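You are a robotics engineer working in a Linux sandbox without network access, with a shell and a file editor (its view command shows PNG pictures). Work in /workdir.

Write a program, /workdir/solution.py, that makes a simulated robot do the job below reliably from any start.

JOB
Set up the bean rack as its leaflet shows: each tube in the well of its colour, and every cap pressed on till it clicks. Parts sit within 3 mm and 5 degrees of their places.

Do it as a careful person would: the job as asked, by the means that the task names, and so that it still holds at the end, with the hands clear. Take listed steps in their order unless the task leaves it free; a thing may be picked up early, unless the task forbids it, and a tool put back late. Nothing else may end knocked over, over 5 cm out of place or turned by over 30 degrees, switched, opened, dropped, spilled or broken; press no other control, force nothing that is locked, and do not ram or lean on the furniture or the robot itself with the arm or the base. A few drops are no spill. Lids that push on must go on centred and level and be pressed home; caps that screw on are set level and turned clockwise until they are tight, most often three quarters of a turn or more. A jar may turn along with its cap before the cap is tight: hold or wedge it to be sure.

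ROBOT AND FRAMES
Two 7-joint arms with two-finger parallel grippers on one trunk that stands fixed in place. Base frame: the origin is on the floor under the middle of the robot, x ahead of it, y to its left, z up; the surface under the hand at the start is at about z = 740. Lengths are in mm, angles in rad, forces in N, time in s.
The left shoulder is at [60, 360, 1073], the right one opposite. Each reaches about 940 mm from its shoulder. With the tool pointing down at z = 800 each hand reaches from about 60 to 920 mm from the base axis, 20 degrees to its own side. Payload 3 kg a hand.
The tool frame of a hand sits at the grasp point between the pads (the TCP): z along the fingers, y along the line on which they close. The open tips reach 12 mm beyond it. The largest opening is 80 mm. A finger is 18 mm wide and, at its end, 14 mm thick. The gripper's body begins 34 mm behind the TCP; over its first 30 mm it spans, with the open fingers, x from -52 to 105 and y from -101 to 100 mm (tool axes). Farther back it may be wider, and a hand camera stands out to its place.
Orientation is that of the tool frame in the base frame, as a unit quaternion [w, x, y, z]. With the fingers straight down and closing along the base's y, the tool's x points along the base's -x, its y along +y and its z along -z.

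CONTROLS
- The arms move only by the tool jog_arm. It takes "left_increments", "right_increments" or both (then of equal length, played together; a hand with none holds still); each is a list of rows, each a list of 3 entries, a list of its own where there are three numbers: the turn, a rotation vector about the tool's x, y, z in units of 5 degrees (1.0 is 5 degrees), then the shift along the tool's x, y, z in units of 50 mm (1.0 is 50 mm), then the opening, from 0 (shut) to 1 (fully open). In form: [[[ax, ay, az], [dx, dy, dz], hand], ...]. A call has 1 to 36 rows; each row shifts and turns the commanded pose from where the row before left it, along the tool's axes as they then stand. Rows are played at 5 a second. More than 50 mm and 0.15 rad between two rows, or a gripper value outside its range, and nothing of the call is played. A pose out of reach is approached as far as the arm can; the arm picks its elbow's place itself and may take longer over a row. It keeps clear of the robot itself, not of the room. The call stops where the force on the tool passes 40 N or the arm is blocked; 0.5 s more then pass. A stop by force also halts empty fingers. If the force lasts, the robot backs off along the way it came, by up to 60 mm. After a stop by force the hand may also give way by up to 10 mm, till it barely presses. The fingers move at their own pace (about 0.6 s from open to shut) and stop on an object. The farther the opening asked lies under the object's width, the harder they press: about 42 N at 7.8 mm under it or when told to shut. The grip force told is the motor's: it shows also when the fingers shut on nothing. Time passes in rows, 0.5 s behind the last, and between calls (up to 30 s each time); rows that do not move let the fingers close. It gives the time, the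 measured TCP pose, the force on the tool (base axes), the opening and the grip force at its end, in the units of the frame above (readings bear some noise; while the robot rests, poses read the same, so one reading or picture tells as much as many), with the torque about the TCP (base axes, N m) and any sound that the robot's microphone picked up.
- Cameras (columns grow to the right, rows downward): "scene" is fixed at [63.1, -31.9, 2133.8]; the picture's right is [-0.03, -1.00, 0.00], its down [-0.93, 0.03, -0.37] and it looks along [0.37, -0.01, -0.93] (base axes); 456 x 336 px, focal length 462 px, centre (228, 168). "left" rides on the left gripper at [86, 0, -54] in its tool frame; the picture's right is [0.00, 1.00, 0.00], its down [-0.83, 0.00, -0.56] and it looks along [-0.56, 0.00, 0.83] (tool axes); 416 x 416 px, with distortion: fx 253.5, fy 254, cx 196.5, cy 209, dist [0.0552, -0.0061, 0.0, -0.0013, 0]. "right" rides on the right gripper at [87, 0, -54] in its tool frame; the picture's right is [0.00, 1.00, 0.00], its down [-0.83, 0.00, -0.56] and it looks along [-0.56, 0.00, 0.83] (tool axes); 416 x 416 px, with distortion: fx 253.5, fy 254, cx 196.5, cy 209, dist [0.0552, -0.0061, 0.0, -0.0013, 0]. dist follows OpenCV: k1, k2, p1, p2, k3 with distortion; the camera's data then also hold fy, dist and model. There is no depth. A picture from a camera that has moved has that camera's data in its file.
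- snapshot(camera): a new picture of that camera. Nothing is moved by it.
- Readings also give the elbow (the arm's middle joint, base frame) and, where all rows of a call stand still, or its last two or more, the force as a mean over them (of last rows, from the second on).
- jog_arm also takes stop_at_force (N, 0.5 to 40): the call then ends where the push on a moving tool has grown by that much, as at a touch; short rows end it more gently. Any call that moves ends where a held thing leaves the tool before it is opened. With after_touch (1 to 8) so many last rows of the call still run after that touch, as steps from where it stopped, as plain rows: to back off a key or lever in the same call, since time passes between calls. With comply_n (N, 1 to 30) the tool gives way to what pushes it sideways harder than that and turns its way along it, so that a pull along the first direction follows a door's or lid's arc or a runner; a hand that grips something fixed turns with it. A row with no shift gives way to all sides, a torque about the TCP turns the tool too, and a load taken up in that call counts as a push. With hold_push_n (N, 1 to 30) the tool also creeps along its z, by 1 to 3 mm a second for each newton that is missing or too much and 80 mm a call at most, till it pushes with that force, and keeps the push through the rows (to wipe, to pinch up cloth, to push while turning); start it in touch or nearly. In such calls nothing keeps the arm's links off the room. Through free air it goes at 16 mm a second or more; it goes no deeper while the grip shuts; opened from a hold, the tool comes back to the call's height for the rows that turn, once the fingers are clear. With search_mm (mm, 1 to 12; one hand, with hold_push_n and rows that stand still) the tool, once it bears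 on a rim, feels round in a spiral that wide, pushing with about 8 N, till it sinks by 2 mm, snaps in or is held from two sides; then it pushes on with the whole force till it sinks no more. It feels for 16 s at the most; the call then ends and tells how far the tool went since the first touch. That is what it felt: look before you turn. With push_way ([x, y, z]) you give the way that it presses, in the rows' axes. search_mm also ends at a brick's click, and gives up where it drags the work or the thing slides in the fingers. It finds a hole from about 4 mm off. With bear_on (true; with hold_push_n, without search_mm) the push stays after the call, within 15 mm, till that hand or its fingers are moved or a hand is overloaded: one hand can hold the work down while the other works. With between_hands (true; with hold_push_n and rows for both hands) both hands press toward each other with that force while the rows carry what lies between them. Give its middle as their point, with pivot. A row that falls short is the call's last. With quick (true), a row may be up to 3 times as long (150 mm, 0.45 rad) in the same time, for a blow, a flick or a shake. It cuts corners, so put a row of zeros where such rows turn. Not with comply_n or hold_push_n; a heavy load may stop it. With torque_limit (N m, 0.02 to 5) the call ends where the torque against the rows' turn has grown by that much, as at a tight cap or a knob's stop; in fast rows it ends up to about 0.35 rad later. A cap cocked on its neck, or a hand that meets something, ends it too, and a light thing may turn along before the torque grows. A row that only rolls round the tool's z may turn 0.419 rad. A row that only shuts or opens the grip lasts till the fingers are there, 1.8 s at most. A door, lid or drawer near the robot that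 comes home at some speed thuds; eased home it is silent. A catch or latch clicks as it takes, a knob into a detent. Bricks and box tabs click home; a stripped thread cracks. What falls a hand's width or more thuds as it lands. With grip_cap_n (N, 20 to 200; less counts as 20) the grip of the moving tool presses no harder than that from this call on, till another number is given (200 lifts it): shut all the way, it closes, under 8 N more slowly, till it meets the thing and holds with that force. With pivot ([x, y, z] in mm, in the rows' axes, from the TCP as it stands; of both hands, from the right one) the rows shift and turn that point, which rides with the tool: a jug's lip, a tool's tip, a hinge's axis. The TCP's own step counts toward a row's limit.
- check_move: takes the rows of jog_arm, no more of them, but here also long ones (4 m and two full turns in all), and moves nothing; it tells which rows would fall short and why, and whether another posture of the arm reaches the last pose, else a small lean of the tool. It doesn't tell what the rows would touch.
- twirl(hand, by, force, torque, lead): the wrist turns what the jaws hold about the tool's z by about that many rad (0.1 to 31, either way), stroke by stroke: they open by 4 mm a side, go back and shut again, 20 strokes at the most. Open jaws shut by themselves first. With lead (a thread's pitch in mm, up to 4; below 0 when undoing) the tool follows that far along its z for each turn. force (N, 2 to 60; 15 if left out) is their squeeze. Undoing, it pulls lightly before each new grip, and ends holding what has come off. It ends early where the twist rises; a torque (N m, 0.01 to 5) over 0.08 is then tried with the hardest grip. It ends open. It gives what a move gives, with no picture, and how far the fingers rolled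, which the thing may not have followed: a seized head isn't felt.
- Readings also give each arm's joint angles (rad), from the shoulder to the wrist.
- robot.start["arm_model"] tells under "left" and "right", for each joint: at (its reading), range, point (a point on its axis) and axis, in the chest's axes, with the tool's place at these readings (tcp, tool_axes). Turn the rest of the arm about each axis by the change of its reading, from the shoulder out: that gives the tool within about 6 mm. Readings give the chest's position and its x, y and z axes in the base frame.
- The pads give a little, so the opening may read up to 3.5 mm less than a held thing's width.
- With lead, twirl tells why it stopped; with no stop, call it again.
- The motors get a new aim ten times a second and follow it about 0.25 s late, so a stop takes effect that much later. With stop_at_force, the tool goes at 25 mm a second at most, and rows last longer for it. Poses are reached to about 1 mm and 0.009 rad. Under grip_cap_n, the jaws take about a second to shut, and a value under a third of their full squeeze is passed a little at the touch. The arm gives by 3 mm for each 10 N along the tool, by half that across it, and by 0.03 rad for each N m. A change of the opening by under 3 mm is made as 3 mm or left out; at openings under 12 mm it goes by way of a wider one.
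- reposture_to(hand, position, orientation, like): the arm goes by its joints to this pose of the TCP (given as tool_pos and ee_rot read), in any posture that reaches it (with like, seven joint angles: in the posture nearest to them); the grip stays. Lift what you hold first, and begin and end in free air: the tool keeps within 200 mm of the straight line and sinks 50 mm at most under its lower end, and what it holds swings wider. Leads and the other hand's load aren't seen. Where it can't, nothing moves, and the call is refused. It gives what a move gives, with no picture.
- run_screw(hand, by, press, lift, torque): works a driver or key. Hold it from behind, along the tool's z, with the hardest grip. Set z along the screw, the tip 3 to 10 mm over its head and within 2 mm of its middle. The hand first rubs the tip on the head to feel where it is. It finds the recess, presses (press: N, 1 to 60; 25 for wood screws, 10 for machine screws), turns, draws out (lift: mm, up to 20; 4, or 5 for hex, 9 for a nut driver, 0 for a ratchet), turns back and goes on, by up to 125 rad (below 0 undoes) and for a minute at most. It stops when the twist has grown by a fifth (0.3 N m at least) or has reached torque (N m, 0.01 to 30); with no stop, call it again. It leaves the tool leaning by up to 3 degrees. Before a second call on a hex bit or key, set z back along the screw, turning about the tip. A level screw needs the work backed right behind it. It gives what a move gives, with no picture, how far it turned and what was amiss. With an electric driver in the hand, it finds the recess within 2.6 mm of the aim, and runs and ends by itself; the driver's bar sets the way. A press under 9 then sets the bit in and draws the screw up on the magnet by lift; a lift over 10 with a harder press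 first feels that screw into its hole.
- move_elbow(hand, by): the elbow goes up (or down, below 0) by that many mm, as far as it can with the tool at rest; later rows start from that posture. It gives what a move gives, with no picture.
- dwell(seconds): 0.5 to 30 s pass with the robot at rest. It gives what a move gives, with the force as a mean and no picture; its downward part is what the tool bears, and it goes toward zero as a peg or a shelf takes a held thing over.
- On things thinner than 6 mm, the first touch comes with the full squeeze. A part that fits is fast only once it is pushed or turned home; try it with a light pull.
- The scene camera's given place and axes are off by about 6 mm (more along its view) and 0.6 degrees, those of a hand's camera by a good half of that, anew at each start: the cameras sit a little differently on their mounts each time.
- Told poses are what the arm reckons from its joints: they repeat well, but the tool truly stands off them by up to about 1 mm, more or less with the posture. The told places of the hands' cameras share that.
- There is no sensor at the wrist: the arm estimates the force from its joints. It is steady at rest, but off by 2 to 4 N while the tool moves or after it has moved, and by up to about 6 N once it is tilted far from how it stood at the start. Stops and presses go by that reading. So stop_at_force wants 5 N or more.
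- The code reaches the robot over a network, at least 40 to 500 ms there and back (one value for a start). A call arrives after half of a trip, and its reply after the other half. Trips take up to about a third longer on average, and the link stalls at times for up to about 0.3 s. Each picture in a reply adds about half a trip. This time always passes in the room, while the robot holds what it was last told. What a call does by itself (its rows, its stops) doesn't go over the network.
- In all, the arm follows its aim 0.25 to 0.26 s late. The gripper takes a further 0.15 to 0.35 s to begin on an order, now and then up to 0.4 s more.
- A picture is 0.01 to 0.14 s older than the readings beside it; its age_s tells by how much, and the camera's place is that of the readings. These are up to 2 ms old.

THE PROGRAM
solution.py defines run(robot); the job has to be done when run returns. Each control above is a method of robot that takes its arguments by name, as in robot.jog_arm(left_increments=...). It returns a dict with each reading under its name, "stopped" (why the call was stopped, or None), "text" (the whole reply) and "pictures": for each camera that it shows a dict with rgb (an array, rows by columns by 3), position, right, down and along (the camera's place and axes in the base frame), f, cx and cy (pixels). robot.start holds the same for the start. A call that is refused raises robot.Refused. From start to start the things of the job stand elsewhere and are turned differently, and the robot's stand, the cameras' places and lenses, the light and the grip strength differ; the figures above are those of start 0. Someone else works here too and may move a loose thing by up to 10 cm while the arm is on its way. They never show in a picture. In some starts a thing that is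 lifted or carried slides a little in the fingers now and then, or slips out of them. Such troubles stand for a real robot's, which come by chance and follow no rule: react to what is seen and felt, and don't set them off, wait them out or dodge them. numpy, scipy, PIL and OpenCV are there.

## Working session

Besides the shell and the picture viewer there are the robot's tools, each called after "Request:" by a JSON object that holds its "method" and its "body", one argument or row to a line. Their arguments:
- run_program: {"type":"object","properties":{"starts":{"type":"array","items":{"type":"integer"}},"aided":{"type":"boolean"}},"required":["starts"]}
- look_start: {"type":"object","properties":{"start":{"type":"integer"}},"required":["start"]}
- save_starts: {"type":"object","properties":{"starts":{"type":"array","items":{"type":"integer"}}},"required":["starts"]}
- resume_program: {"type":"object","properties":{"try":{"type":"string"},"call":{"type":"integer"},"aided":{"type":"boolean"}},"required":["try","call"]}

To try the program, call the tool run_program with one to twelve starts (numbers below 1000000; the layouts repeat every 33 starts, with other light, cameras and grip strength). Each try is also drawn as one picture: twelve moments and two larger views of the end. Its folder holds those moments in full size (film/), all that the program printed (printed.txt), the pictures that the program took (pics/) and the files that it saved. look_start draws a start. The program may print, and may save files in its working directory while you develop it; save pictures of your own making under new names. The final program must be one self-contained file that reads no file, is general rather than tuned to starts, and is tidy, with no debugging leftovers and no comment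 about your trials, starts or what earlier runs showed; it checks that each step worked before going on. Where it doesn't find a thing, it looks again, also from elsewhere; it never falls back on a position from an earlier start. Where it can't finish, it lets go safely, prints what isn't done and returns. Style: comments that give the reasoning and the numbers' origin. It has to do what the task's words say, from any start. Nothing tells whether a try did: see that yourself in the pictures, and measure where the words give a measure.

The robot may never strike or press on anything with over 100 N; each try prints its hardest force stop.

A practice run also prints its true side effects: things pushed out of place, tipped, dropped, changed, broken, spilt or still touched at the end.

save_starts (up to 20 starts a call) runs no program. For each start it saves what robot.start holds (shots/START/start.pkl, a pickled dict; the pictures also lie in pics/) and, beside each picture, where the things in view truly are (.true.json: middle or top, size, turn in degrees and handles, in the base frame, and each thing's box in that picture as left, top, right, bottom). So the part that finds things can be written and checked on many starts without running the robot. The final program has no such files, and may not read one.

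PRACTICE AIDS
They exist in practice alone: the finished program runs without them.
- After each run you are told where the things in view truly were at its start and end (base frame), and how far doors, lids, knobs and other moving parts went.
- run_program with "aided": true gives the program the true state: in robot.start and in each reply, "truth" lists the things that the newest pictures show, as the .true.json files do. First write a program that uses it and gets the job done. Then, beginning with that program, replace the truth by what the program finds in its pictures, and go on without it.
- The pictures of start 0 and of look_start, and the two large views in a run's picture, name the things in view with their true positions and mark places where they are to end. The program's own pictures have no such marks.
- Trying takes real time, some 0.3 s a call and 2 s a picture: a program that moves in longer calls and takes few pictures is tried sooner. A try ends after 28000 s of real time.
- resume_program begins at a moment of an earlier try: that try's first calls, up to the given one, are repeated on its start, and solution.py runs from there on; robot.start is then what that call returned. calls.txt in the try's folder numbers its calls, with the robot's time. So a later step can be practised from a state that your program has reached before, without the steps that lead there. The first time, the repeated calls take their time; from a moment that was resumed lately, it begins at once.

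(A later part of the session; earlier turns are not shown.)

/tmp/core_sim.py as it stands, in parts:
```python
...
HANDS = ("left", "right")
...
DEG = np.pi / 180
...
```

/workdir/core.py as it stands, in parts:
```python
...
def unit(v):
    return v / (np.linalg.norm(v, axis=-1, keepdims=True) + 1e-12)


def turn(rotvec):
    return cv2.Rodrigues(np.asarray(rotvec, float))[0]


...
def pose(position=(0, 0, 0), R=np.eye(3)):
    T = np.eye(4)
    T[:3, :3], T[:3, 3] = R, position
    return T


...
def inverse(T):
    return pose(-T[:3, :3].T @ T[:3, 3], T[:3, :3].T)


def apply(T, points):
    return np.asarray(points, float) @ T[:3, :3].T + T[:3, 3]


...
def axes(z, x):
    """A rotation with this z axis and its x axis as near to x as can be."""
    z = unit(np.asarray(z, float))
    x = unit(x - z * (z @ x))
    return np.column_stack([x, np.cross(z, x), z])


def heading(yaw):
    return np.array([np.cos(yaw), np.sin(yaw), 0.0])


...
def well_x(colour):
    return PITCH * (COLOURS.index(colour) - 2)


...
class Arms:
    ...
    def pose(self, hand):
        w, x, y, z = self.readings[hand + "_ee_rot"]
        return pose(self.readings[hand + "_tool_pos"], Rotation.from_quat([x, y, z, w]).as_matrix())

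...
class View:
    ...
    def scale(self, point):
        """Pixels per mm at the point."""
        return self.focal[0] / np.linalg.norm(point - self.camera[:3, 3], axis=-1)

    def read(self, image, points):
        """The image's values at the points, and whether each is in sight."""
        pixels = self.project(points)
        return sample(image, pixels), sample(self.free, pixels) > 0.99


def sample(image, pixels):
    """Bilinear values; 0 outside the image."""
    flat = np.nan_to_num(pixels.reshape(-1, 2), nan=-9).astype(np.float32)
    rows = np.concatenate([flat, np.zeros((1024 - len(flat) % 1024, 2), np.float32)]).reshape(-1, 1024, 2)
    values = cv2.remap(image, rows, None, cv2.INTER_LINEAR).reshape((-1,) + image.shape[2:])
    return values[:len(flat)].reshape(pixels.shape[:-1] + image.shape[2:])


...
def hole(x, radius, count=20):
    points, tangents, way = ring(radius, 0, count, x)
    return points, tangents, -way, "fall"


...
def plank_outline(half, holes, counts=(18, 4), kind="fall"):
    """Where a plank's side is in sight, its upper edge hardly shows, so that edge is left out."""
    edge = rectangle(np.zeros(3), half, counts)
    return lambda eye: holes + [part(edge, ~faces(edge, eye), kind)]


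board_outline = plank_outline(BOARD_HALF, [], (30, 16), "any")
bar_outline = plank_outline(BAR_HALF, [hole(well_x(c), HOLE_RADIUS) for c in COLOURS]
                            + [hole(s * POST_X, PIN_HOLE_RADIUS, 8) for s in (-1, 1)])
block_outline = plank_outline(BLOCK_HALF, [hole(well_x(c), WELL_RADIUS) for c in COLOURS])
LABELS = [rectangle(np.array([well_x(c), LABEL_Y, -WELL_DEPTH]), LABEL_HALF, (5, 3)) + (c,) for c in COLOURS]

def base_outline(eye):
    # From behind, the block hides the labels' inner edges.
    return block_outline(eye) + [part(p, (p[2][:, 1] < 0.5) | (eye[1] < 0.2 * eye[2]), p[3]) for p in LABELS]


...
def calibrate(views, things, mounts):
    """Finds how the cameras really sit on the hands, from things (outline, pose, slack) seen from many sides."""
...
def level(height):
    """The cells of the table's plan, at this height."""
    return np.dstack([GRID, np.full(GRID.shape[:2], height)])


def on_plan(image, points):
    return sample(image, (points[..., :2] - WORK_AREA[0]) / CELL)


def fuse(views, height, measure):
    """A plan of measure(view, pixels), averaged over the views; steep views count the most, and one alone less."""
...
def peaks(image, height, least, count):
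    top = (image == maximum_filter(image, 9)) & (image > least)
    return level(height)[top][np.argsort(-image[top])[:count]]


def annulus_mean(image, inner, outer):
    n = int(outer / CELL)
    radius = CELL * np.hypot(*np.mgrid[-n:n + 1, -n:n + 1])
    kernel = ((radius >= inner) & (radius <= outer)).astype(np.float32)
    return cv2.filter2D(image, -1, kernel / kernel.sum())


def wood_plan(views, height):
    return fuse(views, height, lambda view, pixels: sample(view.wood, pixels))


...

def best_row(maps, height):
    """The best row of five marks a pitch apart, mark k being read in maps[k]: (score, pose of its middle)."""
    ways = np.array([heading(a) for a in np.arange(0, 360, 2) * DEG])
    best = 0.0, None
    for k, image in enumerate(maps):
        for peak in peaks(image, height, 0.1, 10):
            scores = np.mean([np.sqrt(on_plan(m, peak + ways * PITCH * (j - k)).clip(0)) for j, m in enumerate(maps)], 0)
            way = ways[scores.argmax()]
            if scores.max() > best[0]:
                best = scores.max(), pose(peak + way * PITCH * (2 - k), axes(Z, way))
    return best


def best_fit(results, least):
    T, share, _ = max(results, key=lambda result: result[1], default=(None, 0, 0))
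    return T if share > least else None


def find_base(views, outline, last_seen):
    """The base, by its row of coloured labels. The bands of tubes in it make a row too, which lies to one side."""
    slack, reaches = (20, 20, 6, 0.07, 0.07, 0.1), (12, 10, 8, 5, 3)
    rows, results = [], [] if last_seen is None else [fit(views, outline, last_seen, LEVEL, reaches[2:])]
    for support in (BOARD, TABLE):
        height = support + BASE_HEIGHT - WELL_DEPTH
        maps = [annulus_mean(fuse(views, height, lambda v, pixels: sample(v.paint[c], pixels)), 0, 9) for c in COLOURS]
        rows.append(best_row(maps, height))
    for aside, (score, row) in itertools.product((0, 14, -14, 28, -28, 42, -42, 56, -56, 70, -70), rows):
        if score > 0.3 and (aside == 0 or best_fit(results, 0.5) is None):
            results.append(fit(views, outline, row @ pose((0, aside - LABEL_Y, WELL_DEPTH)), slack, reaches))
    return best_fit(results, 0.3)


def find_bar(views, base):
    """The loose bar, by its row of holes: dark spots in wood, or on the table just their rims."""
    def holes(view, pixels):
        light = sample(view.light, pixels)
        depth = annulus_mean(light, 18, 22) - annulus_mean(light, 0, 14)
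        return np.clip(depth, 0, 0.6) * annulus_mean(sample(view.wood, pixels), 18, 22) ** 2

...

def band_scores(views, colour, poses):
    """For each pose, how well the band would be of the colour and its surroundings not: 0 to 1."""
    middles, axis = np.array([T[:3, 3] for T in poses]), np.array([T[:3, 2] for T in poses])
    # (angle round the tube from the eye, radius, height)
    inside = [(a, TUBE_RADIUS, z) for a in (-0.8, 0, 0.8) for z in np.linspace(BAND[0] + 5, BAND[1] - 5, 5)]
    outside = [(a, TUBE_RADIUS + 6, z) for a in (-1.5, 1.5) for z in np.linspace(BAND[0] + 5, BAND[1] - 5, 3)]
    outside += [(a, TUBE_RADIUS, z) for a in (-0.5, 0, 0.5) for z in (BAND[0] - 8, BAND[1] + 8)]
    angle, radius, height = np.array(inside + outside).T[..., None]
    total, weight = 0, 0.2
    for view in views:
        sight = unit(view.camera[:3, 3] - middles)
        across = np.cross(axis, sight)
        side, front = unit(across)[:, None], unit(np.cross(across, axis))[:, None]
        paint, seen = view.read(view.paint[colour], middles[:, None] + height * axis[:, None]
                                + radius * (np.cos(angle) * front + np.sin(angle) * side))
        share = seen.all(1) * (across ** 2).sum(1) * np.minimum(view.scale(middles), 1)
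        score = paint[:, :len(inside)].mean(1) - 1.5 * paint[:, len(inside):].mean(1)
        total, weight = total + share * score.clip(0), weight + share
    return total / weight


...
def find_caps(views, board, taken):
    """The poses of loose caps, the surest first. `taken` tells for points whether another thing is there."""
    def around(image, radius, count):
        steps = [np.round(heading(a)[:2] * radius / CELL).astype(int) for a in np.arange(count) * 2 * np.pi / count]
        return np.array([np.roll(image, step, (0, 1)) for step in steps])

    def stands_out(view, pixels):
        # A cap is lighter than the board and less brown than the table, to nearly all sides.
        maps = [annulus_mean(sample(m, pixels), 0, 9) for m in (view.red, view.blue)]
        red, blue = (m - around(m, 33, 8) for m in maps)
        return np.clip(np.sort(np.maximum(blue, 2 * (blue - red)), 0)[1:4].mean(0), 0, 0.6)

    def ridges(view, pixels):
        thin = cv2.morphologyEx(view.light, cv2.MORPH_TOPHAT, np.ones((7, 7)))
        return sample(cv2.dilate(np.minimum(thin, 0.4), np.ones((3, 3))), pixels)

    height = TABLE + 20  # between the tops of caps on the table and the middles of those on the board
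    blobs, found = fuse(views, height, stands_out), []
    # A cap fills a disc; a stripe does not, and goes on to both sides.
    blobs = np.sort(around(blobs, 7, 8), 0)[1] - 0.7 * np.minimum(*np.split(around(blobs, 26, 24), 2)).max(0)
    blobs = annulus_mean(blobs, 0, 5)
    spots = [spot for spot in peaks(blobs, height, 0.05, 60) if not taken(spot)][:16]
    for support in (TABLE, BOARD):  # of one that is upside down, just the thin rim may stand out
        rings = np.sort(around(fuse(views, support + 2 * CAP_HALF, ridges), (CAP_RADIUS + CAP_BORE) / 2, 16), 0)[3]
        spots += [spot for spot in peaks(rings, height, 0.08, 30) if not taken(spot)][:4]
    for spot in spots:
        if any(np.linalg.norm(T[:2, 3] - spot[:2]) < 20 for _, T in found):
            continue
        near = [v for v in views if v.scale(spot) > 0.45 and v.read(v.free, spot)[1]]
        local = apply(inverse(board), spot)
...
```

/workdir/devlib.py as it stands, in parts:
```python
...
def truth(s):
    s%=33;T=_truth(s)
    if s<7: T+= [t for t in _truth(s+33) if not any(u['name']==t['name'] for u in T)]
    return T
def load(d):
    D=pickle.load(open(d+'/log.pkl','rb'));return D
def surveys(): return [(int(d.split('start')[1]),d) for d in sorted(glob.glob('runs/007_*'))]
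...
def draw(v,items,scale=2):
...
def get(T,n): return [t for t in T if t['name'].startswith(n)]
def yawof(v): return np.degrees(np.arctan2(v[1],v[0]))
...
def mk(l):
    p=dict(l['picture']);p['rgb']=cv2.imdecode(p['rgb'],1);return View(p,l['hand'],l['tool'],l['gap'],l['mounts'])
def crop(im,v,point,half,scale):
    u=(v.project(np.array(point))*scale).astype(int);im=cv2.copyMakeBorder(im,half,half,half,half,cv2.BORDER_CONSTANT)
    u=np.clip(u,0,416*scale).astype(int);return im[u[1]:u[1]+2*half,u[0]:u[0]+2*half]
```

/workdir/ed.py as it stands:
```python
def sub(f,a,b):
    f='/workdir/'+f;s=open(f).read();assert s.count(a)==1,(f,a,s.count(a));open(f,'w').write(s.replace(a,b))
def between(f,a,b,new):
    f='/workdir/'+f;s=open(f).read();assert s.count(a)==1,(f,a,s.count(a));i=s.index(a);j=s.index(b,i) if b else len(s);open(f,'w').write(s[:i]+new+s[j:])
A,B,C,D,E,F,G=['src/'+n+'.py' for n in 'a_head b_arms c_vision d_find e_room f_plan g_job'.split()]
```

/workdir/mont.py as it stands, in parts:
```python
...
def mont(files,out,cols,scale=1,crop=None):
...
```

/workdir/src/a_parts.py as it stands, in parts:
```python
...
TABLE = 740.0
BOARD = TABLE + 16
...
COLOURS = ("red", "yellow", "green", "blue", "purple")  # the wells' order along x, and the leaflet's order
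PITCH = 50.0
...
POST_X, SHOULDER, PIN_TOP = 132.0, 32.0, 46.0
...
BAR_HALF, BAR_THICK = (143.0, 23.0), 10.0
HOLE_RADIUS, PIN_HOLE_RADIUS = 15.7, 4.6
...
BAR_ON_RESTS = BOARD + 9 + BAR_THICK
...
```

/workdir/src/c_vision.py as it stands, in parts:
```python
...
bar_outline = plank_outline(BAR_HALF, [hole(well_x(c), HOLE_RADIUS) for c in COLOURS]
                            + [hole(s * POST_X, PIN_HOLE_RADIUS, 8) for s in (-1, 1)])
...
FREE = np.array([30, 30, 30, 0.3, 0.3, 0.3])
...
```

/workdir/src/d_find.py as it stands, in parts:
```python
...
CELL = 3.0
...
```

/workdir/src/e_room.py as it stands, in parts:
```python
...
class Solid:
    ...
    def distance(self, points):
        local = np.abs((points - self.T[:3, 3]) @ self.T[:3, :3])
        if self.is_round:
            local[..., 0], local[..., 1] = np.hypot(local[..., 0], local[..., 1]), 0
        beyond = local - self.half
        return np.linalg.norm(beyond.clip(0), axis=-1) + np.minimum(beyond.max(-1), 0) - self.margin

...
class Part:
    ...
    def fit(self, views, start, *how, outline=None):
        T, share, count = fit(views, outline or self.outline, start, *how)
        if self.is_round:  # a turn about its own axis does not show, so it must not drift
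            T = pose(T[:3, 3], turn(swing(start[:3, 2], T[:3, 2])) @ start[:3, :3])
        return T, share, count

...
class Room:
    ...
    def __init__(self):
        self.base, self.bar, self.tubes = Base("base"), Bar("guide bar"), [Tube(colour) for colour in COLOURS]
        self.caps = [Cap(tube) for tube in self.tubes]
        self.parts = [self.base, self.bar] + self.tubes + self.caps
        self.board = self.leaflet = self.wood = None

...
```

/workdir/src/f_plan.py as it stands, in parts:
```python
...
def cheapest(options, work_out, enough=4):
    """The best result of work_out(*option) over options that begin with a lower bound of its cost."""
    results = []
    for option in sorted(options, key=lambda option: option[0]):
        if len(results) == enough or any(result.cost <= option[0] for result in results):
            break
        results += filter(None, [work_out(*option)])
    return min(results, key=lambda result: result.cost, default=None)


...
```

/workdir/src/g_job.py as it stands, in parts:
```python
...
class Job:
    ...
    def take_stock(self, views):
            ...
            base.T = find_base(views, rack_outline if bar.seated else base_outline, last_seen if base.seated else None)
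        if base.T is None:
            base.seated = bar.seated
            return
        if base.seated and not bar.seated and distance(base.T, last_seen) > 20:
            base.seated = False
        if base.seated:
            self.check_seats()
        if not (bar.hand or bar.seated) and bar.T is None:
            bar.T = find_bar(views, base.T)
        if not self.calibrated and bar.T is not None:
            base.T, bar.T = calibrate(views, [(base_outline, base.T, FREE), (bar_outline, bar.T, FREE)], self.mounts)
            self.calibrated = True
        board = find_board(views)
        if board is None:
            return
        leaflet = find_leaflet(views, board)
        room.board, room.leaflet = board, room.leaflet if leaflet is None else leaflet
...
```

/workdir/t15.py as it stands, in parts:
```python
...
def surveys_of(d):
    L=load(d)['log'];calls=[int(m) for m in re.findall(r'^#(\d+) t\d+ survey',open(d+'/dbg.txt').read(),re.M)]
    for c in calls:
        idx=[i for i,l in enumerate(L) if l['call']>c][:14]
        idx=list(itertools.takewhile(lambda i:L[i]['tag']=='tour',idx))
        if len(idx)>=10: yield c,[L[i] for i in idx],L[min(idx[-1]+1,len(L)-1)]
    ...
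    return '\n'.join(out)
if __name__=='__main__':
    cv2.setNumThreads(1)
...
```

```bash
cd /workdir && cat > t21.py <<'E'
from t15 import *
from mont import mont
# all surveys with a loose bar that is not on its rests
import os
def cases():
    out=[]
    for d in sorted(glob.glob('runs/01[4-9]_*')+glob.glob('runs/02*_*')):
        if not os.path.exists(d+'/log.pkl') or 'DROP guide' not in open(d+'/dbg.txt').read() and 'guide bar has left' not in open(d+'/dbg.txt').read(): continue
        for k,(c,ls,nxt) in enumerate(surveys_of(d)):
            b=[t for l in ls for t in l['truth'] or [] if t['name'].startswith('oak')]
            P=ls[0]['parts']['guide bar']
            if k and b and not P[3] and not P[1] and not any(np.linalg.norm(np.subtract(b[0]['centre'],o[2]['centre']))<3 for o in out): out.append((d[-11:]+f'#{c}',ls,b[0],nxt['parts']['base'][0]))
    return out
if __name__=='__main__':
    C=cases();pickle.dump(C,open('data/bars.pkl','wb'))
    for n,ls,b,base in C: print(n,b['centre'],b['yaw'],b['tilt'])
E
OMP_NUM_THREADS=1 python3 t21.py; cat mont.py
```

```text
import sys,cv2,numpy as np
def mont(files,out,cols,scale=1,crop=None):
    ims=[]
    for f in files:
        im=cv2.imread(f) if isinstance(f,str) else f
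        if crop: im=im[crop[1]:crop[3],crop[0]:crop[2]]
        im=cv2.resize(im,None,fx=scale,fy=scale,interpolation=cv2.INTER_CUBIC)
        ims.append(im)
    h=max(i.shape[0] for i in ims);w=max(i.shape[1] for i in ims)
    rows=(len(ims)+cols-1)//cols
    M=np.zeros((rows*h,cols*w,3),np.uint8)
    for k,i in enumerate(ims):
        M[k//cols*h:k//cols*h+i.shape[0],k%cols*w:k%cols*w+i.shape[1]]=i
    cv2.imwrite(out,M)
if __name__=='__main__':
    mont(sys.argv[4:],sys.argv[1],int(sys.argv[2]),float(sys.argv[3]))Traceback (most recent call last):
  File "/workdir/t21.py", line 15, in <module>
    C=cases();pickle.dump(C,open('data/bars.pkl','wb'))
  File "/workdir/t21.py", line 8, in cases
    if not os.path.exists(d+'/log.pkl') or 'DROP guide' not in open(d+'/dbg.txt').read() and 'guide bar has left' not in open(d+'/dbg.txt').read(): continue
                                                               ~~~~^^^^^^^^^^^^^^
FileNotFoundError: [Errno 2] No such file or directory: 'runs/014_start0/dbg.txt'
```

```bash
cd /workdir && sed -i "s#not os.path.exists(d+'/log.pkl')#not os.path.exists(d+'/dbg.txt')#" t21.py && OMP_NUM_THREADS=1 python3 t21.py
```

```text
017_start72#53 [487.0, -49.0, 763.0] -96.0 178
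018_start82#40 [565.0, -50.0, 770.0] -90.0 0
018_start82#112 [395.0, 125.0, 752.0] -90.0 160
019_start91#60 [500.0, -20.0, 745.0] -92.0 0
019_start91#106 [482.0, -20.0, 745.0] -91.0 0
019_start94#56 [336.0, 0.0, 797.0] -90.0 0
019_start97#55 [402.0, 3.0, 761.0] -89.0 50
019_start98#59 [401.0, -11.0, 746.0] -87.0 3
```

```bash
cd /workdir && cat > t22.py <<'E'
from t15 import *
from mont import mont
C=pickle.load(open('data/bars.pkl','rb'))
def one(c):
    n,ls,b,base=c;V=[mk(l) for l in ls];t=time.time();T=find_bar(V,base);t=time.time()-t;c=np.array(b['centre'])
    sh=None if T is None else fit(V,bar_outline,T,reaches=(6,))[1:]
    vs=sorted(V,key=lambda v:-v.read(v.free,c)[1]*v.scale(c))[:2]
    return f"{n} {b['tilt']} {t:.1f}s "+('None' if T is None else f"{apply(T,-5*Z)-c} tilt {np.degrees(np.arccos(T[2,2])):.0f} {sh}"),[crop(draw(v,[] if T is None else [(bar_outline,T)],1),v,c,130,1) for v in vs]
if __name__=='__main__':
    cv2.setNumThreads(1);ims=[]
    for o,im in Pool(2).imap(one,C): print(o);ims+=im
    mont(ims,'m.png',4,1)
E
OMP_NUM_THREADS=1 python3 t22.py
```

```text
multiprocessing.pool.RemoteTraceback: 
"""
Traceback (most recent call last):
  File "/workdir/t22.py", line 7, in one
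    vs=sorted(V,key=lambda v:-v.read(v.free,c)[1]*v.scale(c))[:2]
       ~~~~~~^^^^^^^^^^^^^^^^^^^^^^^^^^^^^^^^^^^^^^^^^^^^^^^^
  File "/workdir/t22.py", line 7, in <lambda>
    vs=sorted(V,key=lambda v:-v.read(v.free,c)[1]*v.scale(c))[:2]
                             ^^^^^^^^^^^^^^^^^^^^
TypeError: The numpy boolean negative, the `-` operator, is not supported, use the `~` operator or the logical_not function instead.
"""

The above exception was the direct cause of the following exception:

Traceback (most recent call last):
  File "/workdir/t22.py", line 11, in <module>
    for o,im in Pool(2).imap(one,C): print(o);ims+=im
                ~~~~~~~~~~~~^^^^^^^
TypeError: The numpy boolean negative, the `-` operator, is not supported, use the `~` operator or the logical_not function instead.
```

View /workdir/m.png

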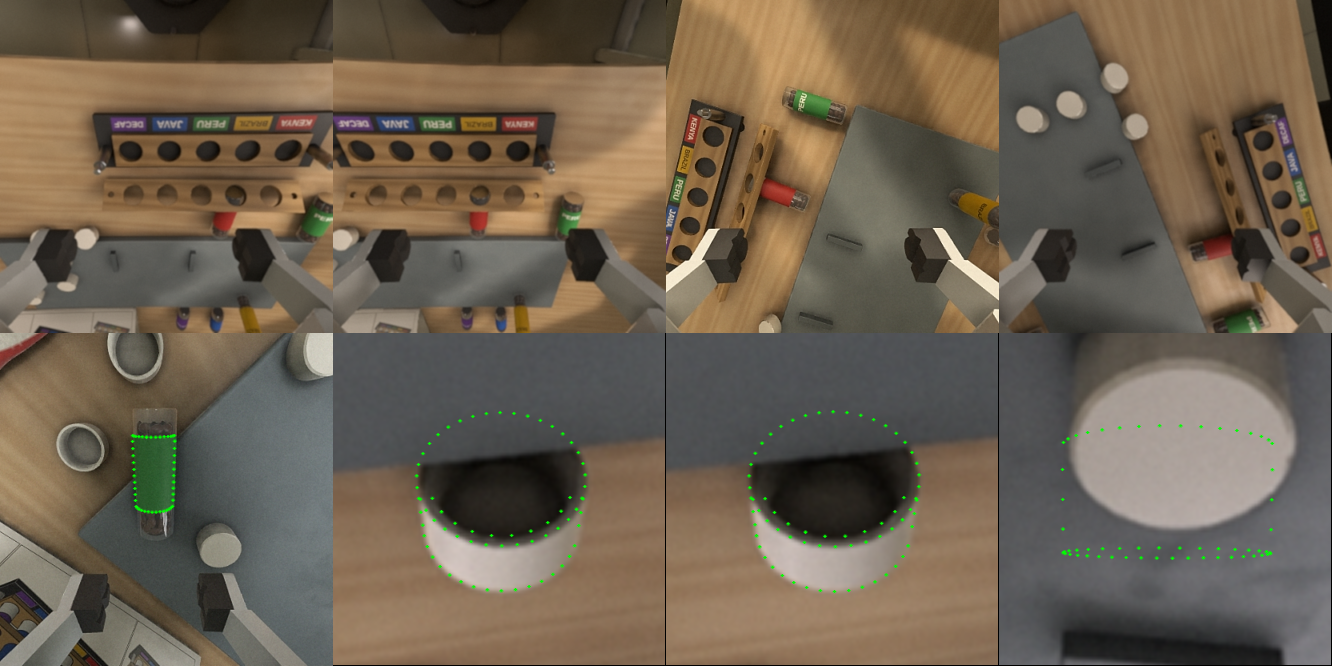

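```bash
cd /workdir && sed -i 's/-v.read(v.free,c)\[1\]\*v.scale(c)/-(v.read(v.free,c)[1]*v.scale(c))/' t22.py && OMP_NUM_THREADS=1 python3 t22.py
```

```text
017_start72#53 178 2.2s [-0.5  0.3 -1.1] tilt 2 (np.float64(0.9315619967793881), 1242)
018_start82#40 0 2.2s [ 0.4 -0.2 -0.5] tilt 1 (np.float64(0.9965541006202618), 1451)
018_start82#112 160 1.9s [-0.   0.5 -0.3] tilt 21 (np.float64(0.9466292134831461), 712)
019_start91#60 0 1.9s [-0.4  0.2 -0.3] tilt 1 (np.float64(0.9462897526501767), 1415)
019_start91#106 0 2.0s [ 0.1  0.7 -0.2] tilt 1 (np.float64(0.9534368070953437), 1353)
019_start94#56 0 1.9s [ 0.1 -0.6 -1.3] tilt 1 (np.float64(0.8364779874213837), 636)
019_start97#55 50 2.0s [-164.7  -21.5  -20. ] tilt 48 (np.float64(0.43843843843843844), 333)
019_start98#59 3 2.0s [-0.6 -0.1 -0.3] tilt 3 (np.float64(0.9750312109862672), 801)
```

```bash
cd /workdir && cat > e3.py <<'E'
from ed import *
between(D,"def best_row(maps, height):","def best_fit",'''def best_rows(maps, height):
    """Rows of five marks a pitch apart, mark k being read in maps[k]: (score, pose of the middle), the best first."""
    ways, rows = np.array([heading(a) for a in np.arange(0, 360, 2) * DEG]), []
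    for k, image in enumerate(maps):
        for peak in peaks(image, height, 0.05, 16):
            marks = [on_plan(m, peak + ways * PITCH * (j - k)).clip(0) for j, m in enumerate(maps)]
            scores = np.sqrt(marks).mean(0)
            way = ways[scores.argmax()]
            rows.append((scores.max(), pose(peak + way * PITCH * (2 - k), axes(Z, way))))
    rows.sort(key=lambda row: -row[0])
    return [row for k, row in enumerate(rows) if all(distance(row[1], T) > 15 for _, T in rows[:k])]


''')
sub(D,"rows.append(best_row(maps, height))","rows += best_rows(maps, height)[:1]")
between(D,"    results = []\n    for height in (BAR_ON_RESTS","def band_scores",'''    rows, results = [], []
    for height in (BAR_ON_RESTS, BOARD + BAR_THICK, TABLE + BAR_THICK, base[2, 3] + PIN_TOP + BAR_THICK / 2):
        local = apply(inverse(base), level(height))
        off_block = (np.abs(local[..., 0]) > 130) | (np.abs(local[..., 1]) > 25) | (local[..., 2] > SHOULDER)
        rows.append(best_rows([fuse(views, height, holes) * off_block] * 5, height))
    # If it has fallen, it may lean on something, and then its holes stand out less.
    for rank, roll in itertools.product(range(4), (0, -50, 50)):
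        for score, row in [found[rank] for found in rows if len(found) > rank]:
            T, share, count = fit(views, bar_outline, row @ pose(R=turn(X * roll * DEG)), reaches=(10, 8, 6))
            if count > 150 and distance(T, base) > 15 and T[2, 3] > TABLE + 5:  # not the base's wells
                results.append((T, share, count))
        if best_fit(results, 0.8) is not None:
            break
    return best_fit(results, 0.5)


''')
E
python3 e3.py; OMP_NUM_THREADS=1 python3 t22.py
```

```text
017_start72#53 178 2.1s [-0.5  0.3 -1.1] tilt 2 (np.float64(0.9315619967793881), 1242)
018_start82#40 0 2.1s [ 0.4 -0.2 -0.5] tilt 1 (np.float64(0.9965541006202618), 1451)
018_start82#112 160 1.9s [-0.   0.5 -0.3] tilt 21 (np.float64(0.9466292134831461), 712)
019_start91#60 0 2.0s [-0.4  0.2 -0.3] tilt 1 (np.float64(0.9462897526501767), 1415)
019_start91#106 0 2.0s [ 0.1  0.7 -0.2] tilt 1 (np.float64(0.9534368070953437), 1353)
019_start94#56 0 1.9s [ 0.1 -0.6 -1.3] tilt 1 (np.float64(0.8364779874213837), 636)
019_start97#55 50 5.0s None
019_start98#59 3 2.0s [-0.6 -0.1 -0.3] tilt 3 (np.float64(0.9750312109862672), 801)
```

```bash
cd /workdir && cat > t23.py <<'E'
from t15 import *
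C=pickle.load(open('data/bars.pkl','rb'));n,ls,b,base=C[6];V=[mk(l) for l in ls]
for sg in(1,-1):
    T=pose((402,3,761),turn(Z*91*DEG)@turn(X*sg*50*DEG))@pose(Z*5);r=fit(V,bar_outline,T,reaches=(10,8,6));print(sg,r[0][:3,3],r[0][:3,2]*100,r[1:])
def holes(view, pixels):
    light = sample(view.light, pixels)
    depth = annulus_mean(light, 18, 22) - annulus_mean(light, 0, 14)
    return np.clip(depth, 0, 0.6) * annulus_mean(sample(view.wood, pixels), 18, 22) ** 2
ims=[]
for height in (BAR_ON_RESTS, BOARD + BAR_THICK, TABLE + BAR_THICK):
    local = apply(inverse(base), level(height))
    off_block = (np.abs(local[..., 0]) > 130) | (np.abs(local[..., 1]) > 25) | (local[..., 2] > SHOULDER)
    m=fuse(V, height, holes) * off_block;print(height,[(round(float(s),2),T[:2,3],round(yawof(T[:3,0]))) for s,T in best_rows([m]*5,height)[:6]]);ims.append(cv2.resize((m[100:280,:150]*600).clip(0,255).astype(np.uint8),None,fx=2,fy=2))
cv2.imwrite('m.png',np.hstack(ims))
E
OMP_NUM_THREADS=1 python3 t23.py
```

```text
1 [401.6   2.4 761.4] [82.2 -2.5 56.8] (np.float64(0.34928848641655885), 773)
-1 [398.4   3.  765.2] [-78.   -1.4  62.6] (np.float64(0.6562905317769131), 771)
775.0 [(0.6, array([258.,  43.]), 90), (0.6, array([258., -31.]), 90), (0.6, array([258.,   9.]), 90), (0.6, array([258., -15.]), 90), (0.48, array([258., -81.]), 90), (0.48, array([258.,  98.]), -90)]
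766.0 [(0.61, array([249.,  43.]), 90), (0.61, array([249., -36.]), 90), (0.61, array([249.,  -9.]), 90), (0.61, array([249., -57.]), -90), (0.49, array([249., 104.]), 90), (0.48, array([ 249., -114.]), 90)]
750.0 [(0.61, array([228., -67.]), 90), (0.61, array([228., -14.]), 90), (0.61, array([228.,  50.]), 90), (0.6, array([228.,   5.]), -90), (0.59, array([228.,  86.]), 90), (0.51, array([372., 115.]), 92)]
```

View /workdir/m.png

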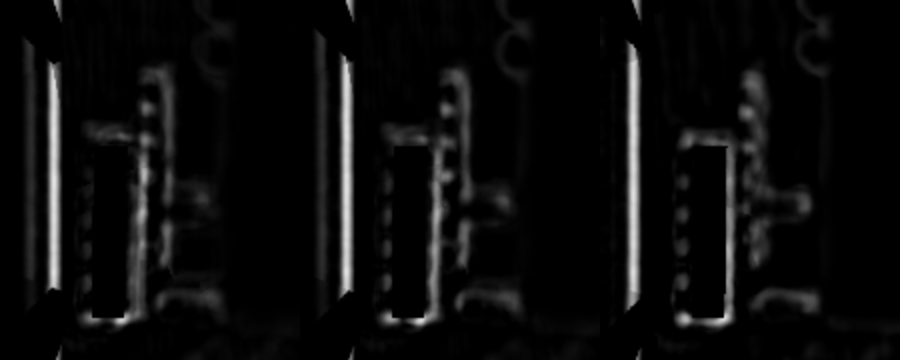

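```bash
cd /workdir && cat > e4.py <<'E'
from ed import *
between(D,'''    def around(image, radius, count):''','''    def stands_out''','')
sub(D,"def wood_plan(",'''def around(image, radius, count):
    """The plan's values at so many points on a circle round each cell."""
    steps = [np.round(heading(a)[:2] * radius / CELL).astype(int) for a in np.arange(count) * 2 * np.pi / count]
    return np.array([np.roll(image, step, (0, 1)) for step in steps])


def stripes(image):
    """How much of the plan's value goes on to both sides, which a spot of a cap's or a hole's size does not."""
    return np.minimum(*np.split(around(image, 26, 24), 2)).max(0)


def wood_plan(''')
sub(D,'''    # A cap fills a disc; a stripe does not, and goes on to both sides.
    blobs = np.sort(around(blobs, 7, 8), 0)[1] - 0.7 * np.minimum(*np.split(around(blobs, 26, 24), 2)).max(0)
    blobs = annulus_mean(blobs, 0, 5)
''','''    blobs = annulus_mean(np.sort(around(blobs, 7, 8), 0)[1] - 0.7 * stripes(blobs), 0, 5)  # a cap fills a disc
''')
sub(D,'''        rows.append(best_rows([fuse(views, height, holes) * off_block] * 5, height))
''','''        plan = fuse(views, height, holes)
        rows.append(best_rows([(plan - stripes(plan)) * off_block] * 5, height))
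''')
sub(D,"for peak in peaks(image, height, 0.05, 16):","for peak in peaks(image, height, 0.03, 16):")
sub(D,'''    for rank, roll in itertools.product(range(4), (0, -50, 50)):
        for score, row in [found[rank] for found in rows if len(found) > rank]:
            T, share, count = fit(views, bar_outline, row @ pose(R=turn(X * roll * DEG)), reaches=(10, 8, 6))
''','''    for rank, along, roll in itertools.product(range(2), (0, -PITCH, PITCH), (0, -50, 50)):
        for _, row in [found[rank] for found in rows if len(found) > rank]:
            T, share, count = fit(views, bar_outline, row @ pose(X * along, turn(X * roll * DEG)), reaches=(12, 10, 8, 6))
''')
sub(D,'''bar_outline, row @ pose(X * along, turn(X * roll * DEG)), reaches=(12, 10, 8, 6))
''','''bar_outline, row @ pose(X * along, turn(X * roll * DEG)), FREE, (12, 10, 8, 6))
''')
between(C,"bar_outline = plank_outline(BAR_HALF","block_outline =",'''bar_face = plank_outline(BAR_HALF, [hole(well_x(c), HOLE_RADIUS) for c in COLOURS]
                         + [hole(s * POST_X, PIN_HOLE_RADIUS, 8) for s in (-1, 1)])
''')
sub(C,"def base_outline(eye):",'''def bar_outline(eye):
    """The face that is turned to the eye, unless the eye only grazes it."""
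    depth = BAR_THICK * (eye[2] < 0)
    return [(p[0] - Z * depth,) + p[1:] for p in bar_face(eye) if abs(unit(eye)[2]) > 0.25]


def base_outline(eye):''')
E
python3 e4.py; OMP_NUM_THREADS=1 python3 t22.py
```

```text
017_start72#53 178 2.5s [-0.5  0.3 -1.1] tilt 2 (np.float64(0.9315619967793881), 1242)
018_start82#40 0 2.4s [ 0.4 -0.2 -0.5] tilt 1 (np.float64(0.9965541006202618), 1451)
018_start82#112 160 2.3s [-0.   0.5 -0.3] tilt 21 (np.float64(0.9466292134831461), 712)
019_start91#60 0 2.4s [-0.4  0.2 -0.3] tilt 1 (np.float64(0.9462897526501767), 1415)
019_start91#106 0 2.4s [ 0.1  0.7 -0.2] tilt 1 (np.float64(0.9534368070953437), 1353)
019_start94#56 0 2.2s [ 0.1 -0.6 -1.3] tilt 1 (np.float64(0.8364779874213837), 636)
019_start97#55 50 4.0s [ 0.4 -0.2  0.2] tilt 51 (np.float64(0.8670520231213873), 346)
019_start98#59 3 2.3s [-0.7 -0.1 -0.4] tilt 3 (np.float64(0.9737827715355806), 801)
```

```bash
cd /workdir && python3 - <<'E'
from ed import *
sub(C,"if abs(unit(eye)[2]) > 0.25]","if abs(eye[2]) > 0.25 * abs(eye[1])]")
E
ls runs | cut -c1-3 | uniq -c | tr '\n' ' '; time OMP_NUM_THREADS=1 python3 t15.py 'runs/01[79]_*' | cut -c1-260
```

```text
      1 002       1 004       1 005       1 006      12 007       1 008       1 009       3 010       2 011       1 012       1 013       1 014       1 015       3 016      12 017      12 018       9 019 
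Still running in the background as job /tmp/bash_jobs.1000/62fc7e564395 (pid 7161).
```

```bash
cat /tmp/bash_jobs.1000/62fc7e564395/stdout | tail -n +1; cat /tmp/bash_jobs.1000/62fc7e564395/stderr
```

```text
      1 002       1 004       1 005       1 006      12 007       1 008       1 009       3 010       2 011       1 012       1 013       1 014       1 015       3 016      12 017      12 018       9 019 66 #216 cap:None | cap:None | cap:None CAPS [([416, 229, 1073], 158), ([492, -90, 757], 31), ([675, -169, 765], 0), ([511, -277, 757], 34), ([686, 260, 1034], 158), ([679, 281, 1013], 169), ([682, -238, 765], 0), ([561, 122, 1013], 168), ([497, 115, 984], 143)
66 #403 cap:?[0. 0. 0.]T0 e[591.9 265.8 765. ] t180 | cap:?[0. 0. 0.]T0 e[392.7 -69.2 749. ] t180
67 #169 cap:tube [698, -184, 765]T0 e[ 4.8 -4.1 -6.9] t3 | cap:blue [319, 50, 800]T0 e[-59.2 -17.7 -36.9] t17 | cap:purpl[321, 100, 800]T0 e[-68.3  -9.9  -9.5] t1 | cap:None CAPS [([698, -184, 765], 0), ([685, -255, 765], 0), ([399, -430, 1074], 16), ([543, -2
68 #45 cap:None | cap:None | cap:None | cap:None CAPS [([664, -279, 765], 0), ([532, -266, 765], 0), ([497, -23, 758], 35), ([586, -186, 765], 0), ([660, -81, 765], 0), ([654, -366, 749], 0), ([492, -27, 749], 0)]
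69 #0 bas:bean [778, 148, 788]T0 e[-5.6  1.6  2.2] t0 | gui:None | red:red b[661, 294, 804]T0 e[-2.6  2.7 -0.5] t0 | yel:yello[672, 102, 804]T0 e[-4.5  2.  -0.5] t0 | gre:None | pur:purpl[699, 453, 755]T90 e[-3.5  5.6 -4.1] t-2 | cap:None | cap:None | cap:None
72 #53 gui:oak g[487, -49, 763]T178 e[-0.3  0.4 -2. ] t-178 | cap:None | cap:None CAPS [([568, -296, 765], 0), ([472, -169, 749], 0), ([463, -26, 749], 0), ([627, -177, 765], 0), ([732, -320, 765], 0)]
77 #40 gre:green[532, 106, 771]T90 e[ 9.  -1.2 -0. ] t0
77 #125 gre:green[532, 106, 771]T90 e[ 8.9 -1.2 -0. ] t0
93 #219 cap:?[0. 0. 0.]T0 e[ 836.  -247.9  765. ] t0 | cap:?[0. 0. 0.]T0 e[ 708.8 -279.6  765. ] t0 | cap:?[0. 0. 0.]T0 e[ 593.8 -312.2  749. ] t180 | cap:?[0. 0. 0.]T0 e[566.2 -61.8 749. ] t180 | cap:?[0. 0. 0.]T0 e[ 505.8 -231.3  749. ] t180
93 #339 cap:?[0. 0. 0.]T0 e[ 505.7 -231.4  749. ] t180 | cap:?[0. 0. 0.]T0 e[ 605.5 -148.6  758.6] t91
94 #0 gui:None | red:red b[596, 398, 755]T90 e[ 3.3 -4.6 -3.7] t2 | yel:yello[833, 56, 755]T90 e[-2.8 -2.2 -0. ] t0 | gre:green[522, 254, 804]T0 e[-3.4 -2.  -0.5] t0 | blu:blue [732, 399, 755]T90 e[ 0.8 -7.1 -0. ] t0 | pur:purpl[743, 261, 803]T0 e[ 2.3 -4.6  0
95 #42 yel:None | gre:None | blu:blue [623, 78, 804]T0 e[ 0.9 -2.9 -6. ] t0 | cap:tube [526, -173, 765]T0 e[-2.5 -8.1 -7.9] t3 | cap:None | cap:None CAPS [([785, 128, 757], 33), ([526, -173, 765], 0), ([498, -4, 758], 37), ([507, -234, 758], 38), ([497, -100, 
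95 #136 bas:?[0. 0. 0.]T0 e[640.9 162.7 787.8] t1 | gui:?[0. 0. 0.]T0 e[307.5 135.5 745. ] t0 | red:?[0. 0. 0.]T0 e[356.7  91.  755. ] t90 | yel:?[0. 0. 0.]T0 e[ 700.3 -102.8  803.5] t0 | gre:?[0. 0. 0.]T0 e[458.7 233.1 787.5] t0 | blu:?[0. 0. 0.]T0 e[622.7  7
95 #183 bas:?[0. 0. 0.]T0 e[470.9  20.  782.4] t5 | gui:?[0. 0. 0.]T0 e[307.5 135.5 745. ] t0 | red:?[0. 0. 0.]T0 e[353.2  97.1 755. ] t90 | yel:?[0. 0. 0.]T0 e[ 698.9 -102.8  803.5] t0 | gre:?[0. 0. 0.]T0 e[458.6 233.2 787.5] t0 | blu:?[0. 0. 0.]T0 e[622.6  7
95 #231 gui:?[0. 0. 0.]T0 e[307.6 135.3 745. ] t0 | red:?[0. 0. 0.]T0 e[353.3  97.  755. ] t90 | yel:?[0. 0. 0.]T0 e[ 698.9 -102.8  803.5] t0 | gre:?[0. 0. 0.]T0 e[458.7 233.1 787.5] t0 | blu:?[0. 0. 0.]T0 e[622.8  77.7 803.5] t0 | pur:?[0. 0. 0.]T0 e[844.5 28
95 #262 gui:?[0. 0. 0.]T0 e[307.7 135.3 745. ] t0 | red:?[0. 0. 0.]T0 e[353.4  96.8 755. ] t90 | yel:?[0. 0. 0.]T0 e[ 698.8 -102.8  803.5] t0 | gre:?[0. 0. 0.]T0 e[459.  232.7 787.5] t0 | blu:?[0. 0. 0.]T0 e[622.7  77.7 803.5] t0 | pur:?[0. 0. 0.]T0 e[844.5 28
95 #294 gui:?[0. 0. 0.]T0 e[307.6 135.4 745. ] t0 | red:?[0. 0. 0.]T0 e[353.3  97.1 755. ] t90 | yel:?[0. 0. 0.]T0 e[ 698.9 -102.8  803.5] t0 | gre:?[0. 0. 0.]T0 e[458.7 233.1 787.5] t0 | blu:?[0. 0. 0.]T0 e[622.8  77.7 803.5] t0 | pur:?[0. 0. 0.]T0 e[844.6 28
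95 #326 gui:?[0. 0. 0.]T0 e[307.7 135.2 745. ] t0 | red:?[0. 0. 0.]T0 e[353.4  96.7 755. ] t90 | yel:?[0. 0. 0.]T0 e[ 698.8 -102.9  803.5] t0 | gre:?[0. 0. 0.]T0 e[458.7 232.8 787.5] t0 | blu:?[0. 0. 0.]T0 e[622.8  77.6 803.5] t0 | pur:?[0. 0. 0.]T0 e[844.6 28
95 #359 gui:?[0. 0. 0.]T0 e[307.6 135.4 745. ] t0 | red:?[0. 0. 0.]T0 e[353.3  96.9 755. ] t90 | yel:?[0. 0. 0.]T0 e[ 699.1 -102.9  803.5] t0 | gre:?[0. 0. 0.]T0 e[458.8 232.8 787.5] t0 | blu:?[0. 0. 0.]T0 e[622.7  77.7 803.5] t0 | pur:?[0. 0. 0.]T0 e[844.4 28
95 #391 gui:?[0. 0. 0.]T0 e[307.5 135.3 745. ] t0 | red:?[0. 0. 0.]T0 e[353.2  97.  755. ] t90 | yel:?[0. 0. 0.]T0 e[ 698.9 -102.8  803.5] t0 | gre:?[0. 0. 0.]T0 e[458.6 233.  787.5] t0 | blu:?[0. 0. 0.]T0 e[622.7  77.6 803.5] t0 | pur:?[0. 0. 0.]T0 e[844.5 28
95 #423 gui:?[0. 0. 0.]T0 e[307.7 135.2 745. ] t0 | red:?[0. 0. 0.]T0 e[353.3  96.7 755. ] t90 | yel:?[0. 0. 0.]T0 e[ 699.1 -102.9  803.5] t0 | gre:?[0. 0. 0.]T0 e[458.7 232.9 787.5] t0 | blu:?[0. 0. 0.]T0 e[622.8  77.5 803.5] t0 | pur:?[0. 0. 0.]T0 e[844.1 28
95 #455 gui:?[0. 0. 0.]T0 e[307.6 135.2 745. ] t0 | red:?[0. 0. 0.]T0 e[353.2  96.8 755. ] t90 | yel:?[0. 0. 0.]T0 e[ 698.8 -102.9  803.5] t0 | gre:?[0. 0. 0.]T0 e[458.6 233.  787.5] t0 | blu:?[0. 0. 0.]T0 e[622.9  77.6 803.5] t0 | pur:?[0. 0. 0.]T0 e[844.8 28
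95 #489 gui:?[0. 0. 0.]T0 e[307.6 135.3 745. ] t0 | red:?[0. 0. 0.]T0 e[353.3  96.8 755. ] t90 | yel:?[0. 0. 0.]T0 e[ 698.9 -102.8  803.5] t0 | gre:?[0. 0. 0.]T0 e[458.9 232.8 787.5] t0 | blu:?[0. 0. 0.]T0 e[622.7  77.6 803.5] t0 | pur:?[0. 0. 0.]T0 e[844.6 28
96 #218 cap:None CAPS [([398, 102, 850], 13), ([699, -289, 765], 0), ([627, -246, 765], 0), ([515, -1, 749], 180), ([690, -110, 765], 0)]

real	17m32.633s
user	33m48.997s
sys	0m14.078s
```

```bash
cd /workdir && cat > t24.py <<'E'
from t15 import *
def one(d):
    L=load(d)['log'][:14];m={h:np.eye(4) for h in HANDS};V=[]
    for l in L: v=mk(l);v.mounts=m;V.append(v)
    rec=[];bf=core.best_fit
    def spy(res,least): rec.append(max([r[1] for r in res],default=0));return bf(res,least)
    core.best_fit=spy
    t=time.time();B=find_base(V,base_outline,None);sb=rec[-1];rec.clear();T=find_bar(V,B);core.best_fit=bf
    b=get(truth(int(d.split('start')[1])),'oak')[0]
    return f"{d[-2:]} b{sb:.2f} g{rec[0]:.2f}/{rec[-1]:.2f} e"+('None' if T is None else f"{np.linalg.norm(apply(T,-5*Z)-b['centre']):.0f}")+f" {time.time()-t:.0f}s"
if __name__=='__main__':
    cv2.setNumThreads(1);print(' | '.join(Pool(2).map(one,sorted(glob.glob(sys.argv[1])),1)))
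E
OMP_NUM_THREADS=1 python3 t24.py 'runs/01[789]_*'
```

```text
66 b0.51 g0.79/0.79 e5 15s | 67 b0.34 g0.58/0.59 e2 19s | 68 b0.44 g0.64/0.64 e5 21s | 69 b0.44 g0.48/0.48 eNone 20s | 70 b0.65 g0.86/0.86 e1 5s | 71 b0.63 g0.95/0.95 e2 5s | 72 b0.59 g0.85/0.85 e2 5s | 73 b0.50 g0.78/0.78 e4 15s | 74 b0.72 g0.96/0.96 e2 5s | 75 b0.49 g0.71/0.72 e3 20s | 76 b0.42 g0.55/0.57 e3 18s | 77 b0.51 g0.75/0.75 e4 13s | 78 b0.51 g0.65/0.65 e2 12s | 79 b0.43 g0.63/0.65 e5 15s | 80 b0.65 g0.86/0.86 e2 4s | 81 b0.57 g0.70/0.70 e5 11s | 82 b0.46 g0.62/0.64 e3 15s | 83 b0.63 g0.93/0.93 e2 4s | 84 b0.47 g0.64/0.64 e3 15s | 85 b0.45 g0.65/0.66 e7 15s | 86 b0.41 g0.68/0.68 e1 13s | 87 b0.61 g0.86/0.86 e7 3s | 88 b0.47 g0.56/0.56 e5 13s | 89 b0.48 g0.82/0.82 e5 7s | 90 b0.42 g0.69/0.69 e5 16s | 91 b0.51 g0.68/0.69 e3 12s | 92 b0.58 g0.75/0.76 e1 12s | 93 b0.44 g0.66/0.66 e4 15s | 94 b0.33 g0.50/0.50 eNone 15s | 95 b0.50 g0.83/0.83 e1 4s | 96 b0.61 g0.81/0.81 e6 4s | 97 b0.64 g0.94/0.94 e1 4s | 98 b0.36 g0.56/0.56 e1 14s
```

```bash
cd /workdir && python3 - <<'E'
from ed import *
sub(D,"    return best_fit(results, 0.3)\n","    return best_fit(results, 0.22)  # until the cameras are calibrated, as little as a third may match\n")
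sub(G,'''        if not (bar.hand or bar.seated) and bar.T is None:
''','''        if not self.calibrated:  # roughly, to find the bar by
            base.T, = calibrate(views, [(base_outline, base.T, FREE)], self.mounts)
        if not (bar.hand or bar.seated) and bar.T is None:
''')
sub('t24.py',"rec.clear();","rec.clear();B,=calibrate(V,[(base_outline,B,FREE)],m);")
sub('t24.py',"    b=get(",'''    m1=dict(m);B,T=calibrate(V,[(base_outline,B,FREE),(bar_outline,T,FREE)],m);sh=fit(V,base_outline,B)[1]
    b=get(''')
sub('t24.py',"b{sb:.2f} g","b{sb:.2f}>{sh:.2f} g")
sub('t24.py',"b['centre']):.0f}","b['centre']):.1f}")
E
OMP_NUM_THREADS=1 python3 t24.py 'runs/01[789]_*'
```

```text
66 b0.51>0.84 g1.00/1.00 e1.0 5s | 67 b0.34>0.80 g1.00/1.00 e0.6 9s | 68 b0.44>0.85 g1.00/1.00 e0.7 9s | 69 b0.44>0.80 g0.83/0.83 e1.1 8s | 70 b0.65>0.88 g1.00/1.00 e1.6 5s | 71 b0.63>0.81 g1.00/1.00 e0.8 5s | 72 b0.59>0.87 g1.00/1.00 e1.2 5s | 73 b0.50>0.86 g0.98/0.98 e1.4 5s | 74 b0.72>0.78 g0.98/0.98 e1.6 5s | 75 b0.49>0.87 g1.00/1.00 e1.5 9s | 76 b0.42>0.75 g0.99/0.99 e0.7 8s | 77 b0.51>0.84 g1.00/1.00 e1.5 5s | 78 b0.51>0.82 g0.99/0.99 e0.4 5s | 79 b0.43>0.78 g1.00/1.00 e1.6 9s | 80 b0.65>0.85 g1.00/1.00 e1.4 5s | 81 b0.57>0.79 g1.00/1.00 e1.9 5s | 82 b0.46>0.79 g1.00/1.00 e0.8 9s | 83 b0.63>0.77 g1.00/1.00 e0.9 5s | 84 b0.47>0.83 g0.93/0.93 e1.4 9s | 85 b0.45>0.85 g1.00/1.00 e1.3 9s | 86 b0.41>0.87 g1.00/1.00 e0.8 9s | 87 b0.61>0.80 g1.00/1.00 e1.8 5s | 88 b0.47>0.80 g0.98/0.98 e1.9 8s | 89 b0.48>0.87 g1.00/1.00 e0.9 9s | 90 b0.42>0.80 g1.00/1.00 e0.8 9s | 91 b0.51>0.82 g1.00/1.00 e0.4 5s | 92 b0.58>0.87 g1.00/1.00 e1.0 4s | 93 b0.44>0.85 g0.98/0.98 e1.1 8s | 94 b0.33>0.87 g1.00/1.00 e0.9 9s | 95 b0.50>0.80 g1.00/1.00 e1.6 5s | 96 b0.61>0.79 g0.98/0.98 e1.0 4s | 97 b0.64>0.83 g0.99/0.99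 e1.0 5s | 98 b0.36>0.86 g1.00/1.00 e0.8 9s
```

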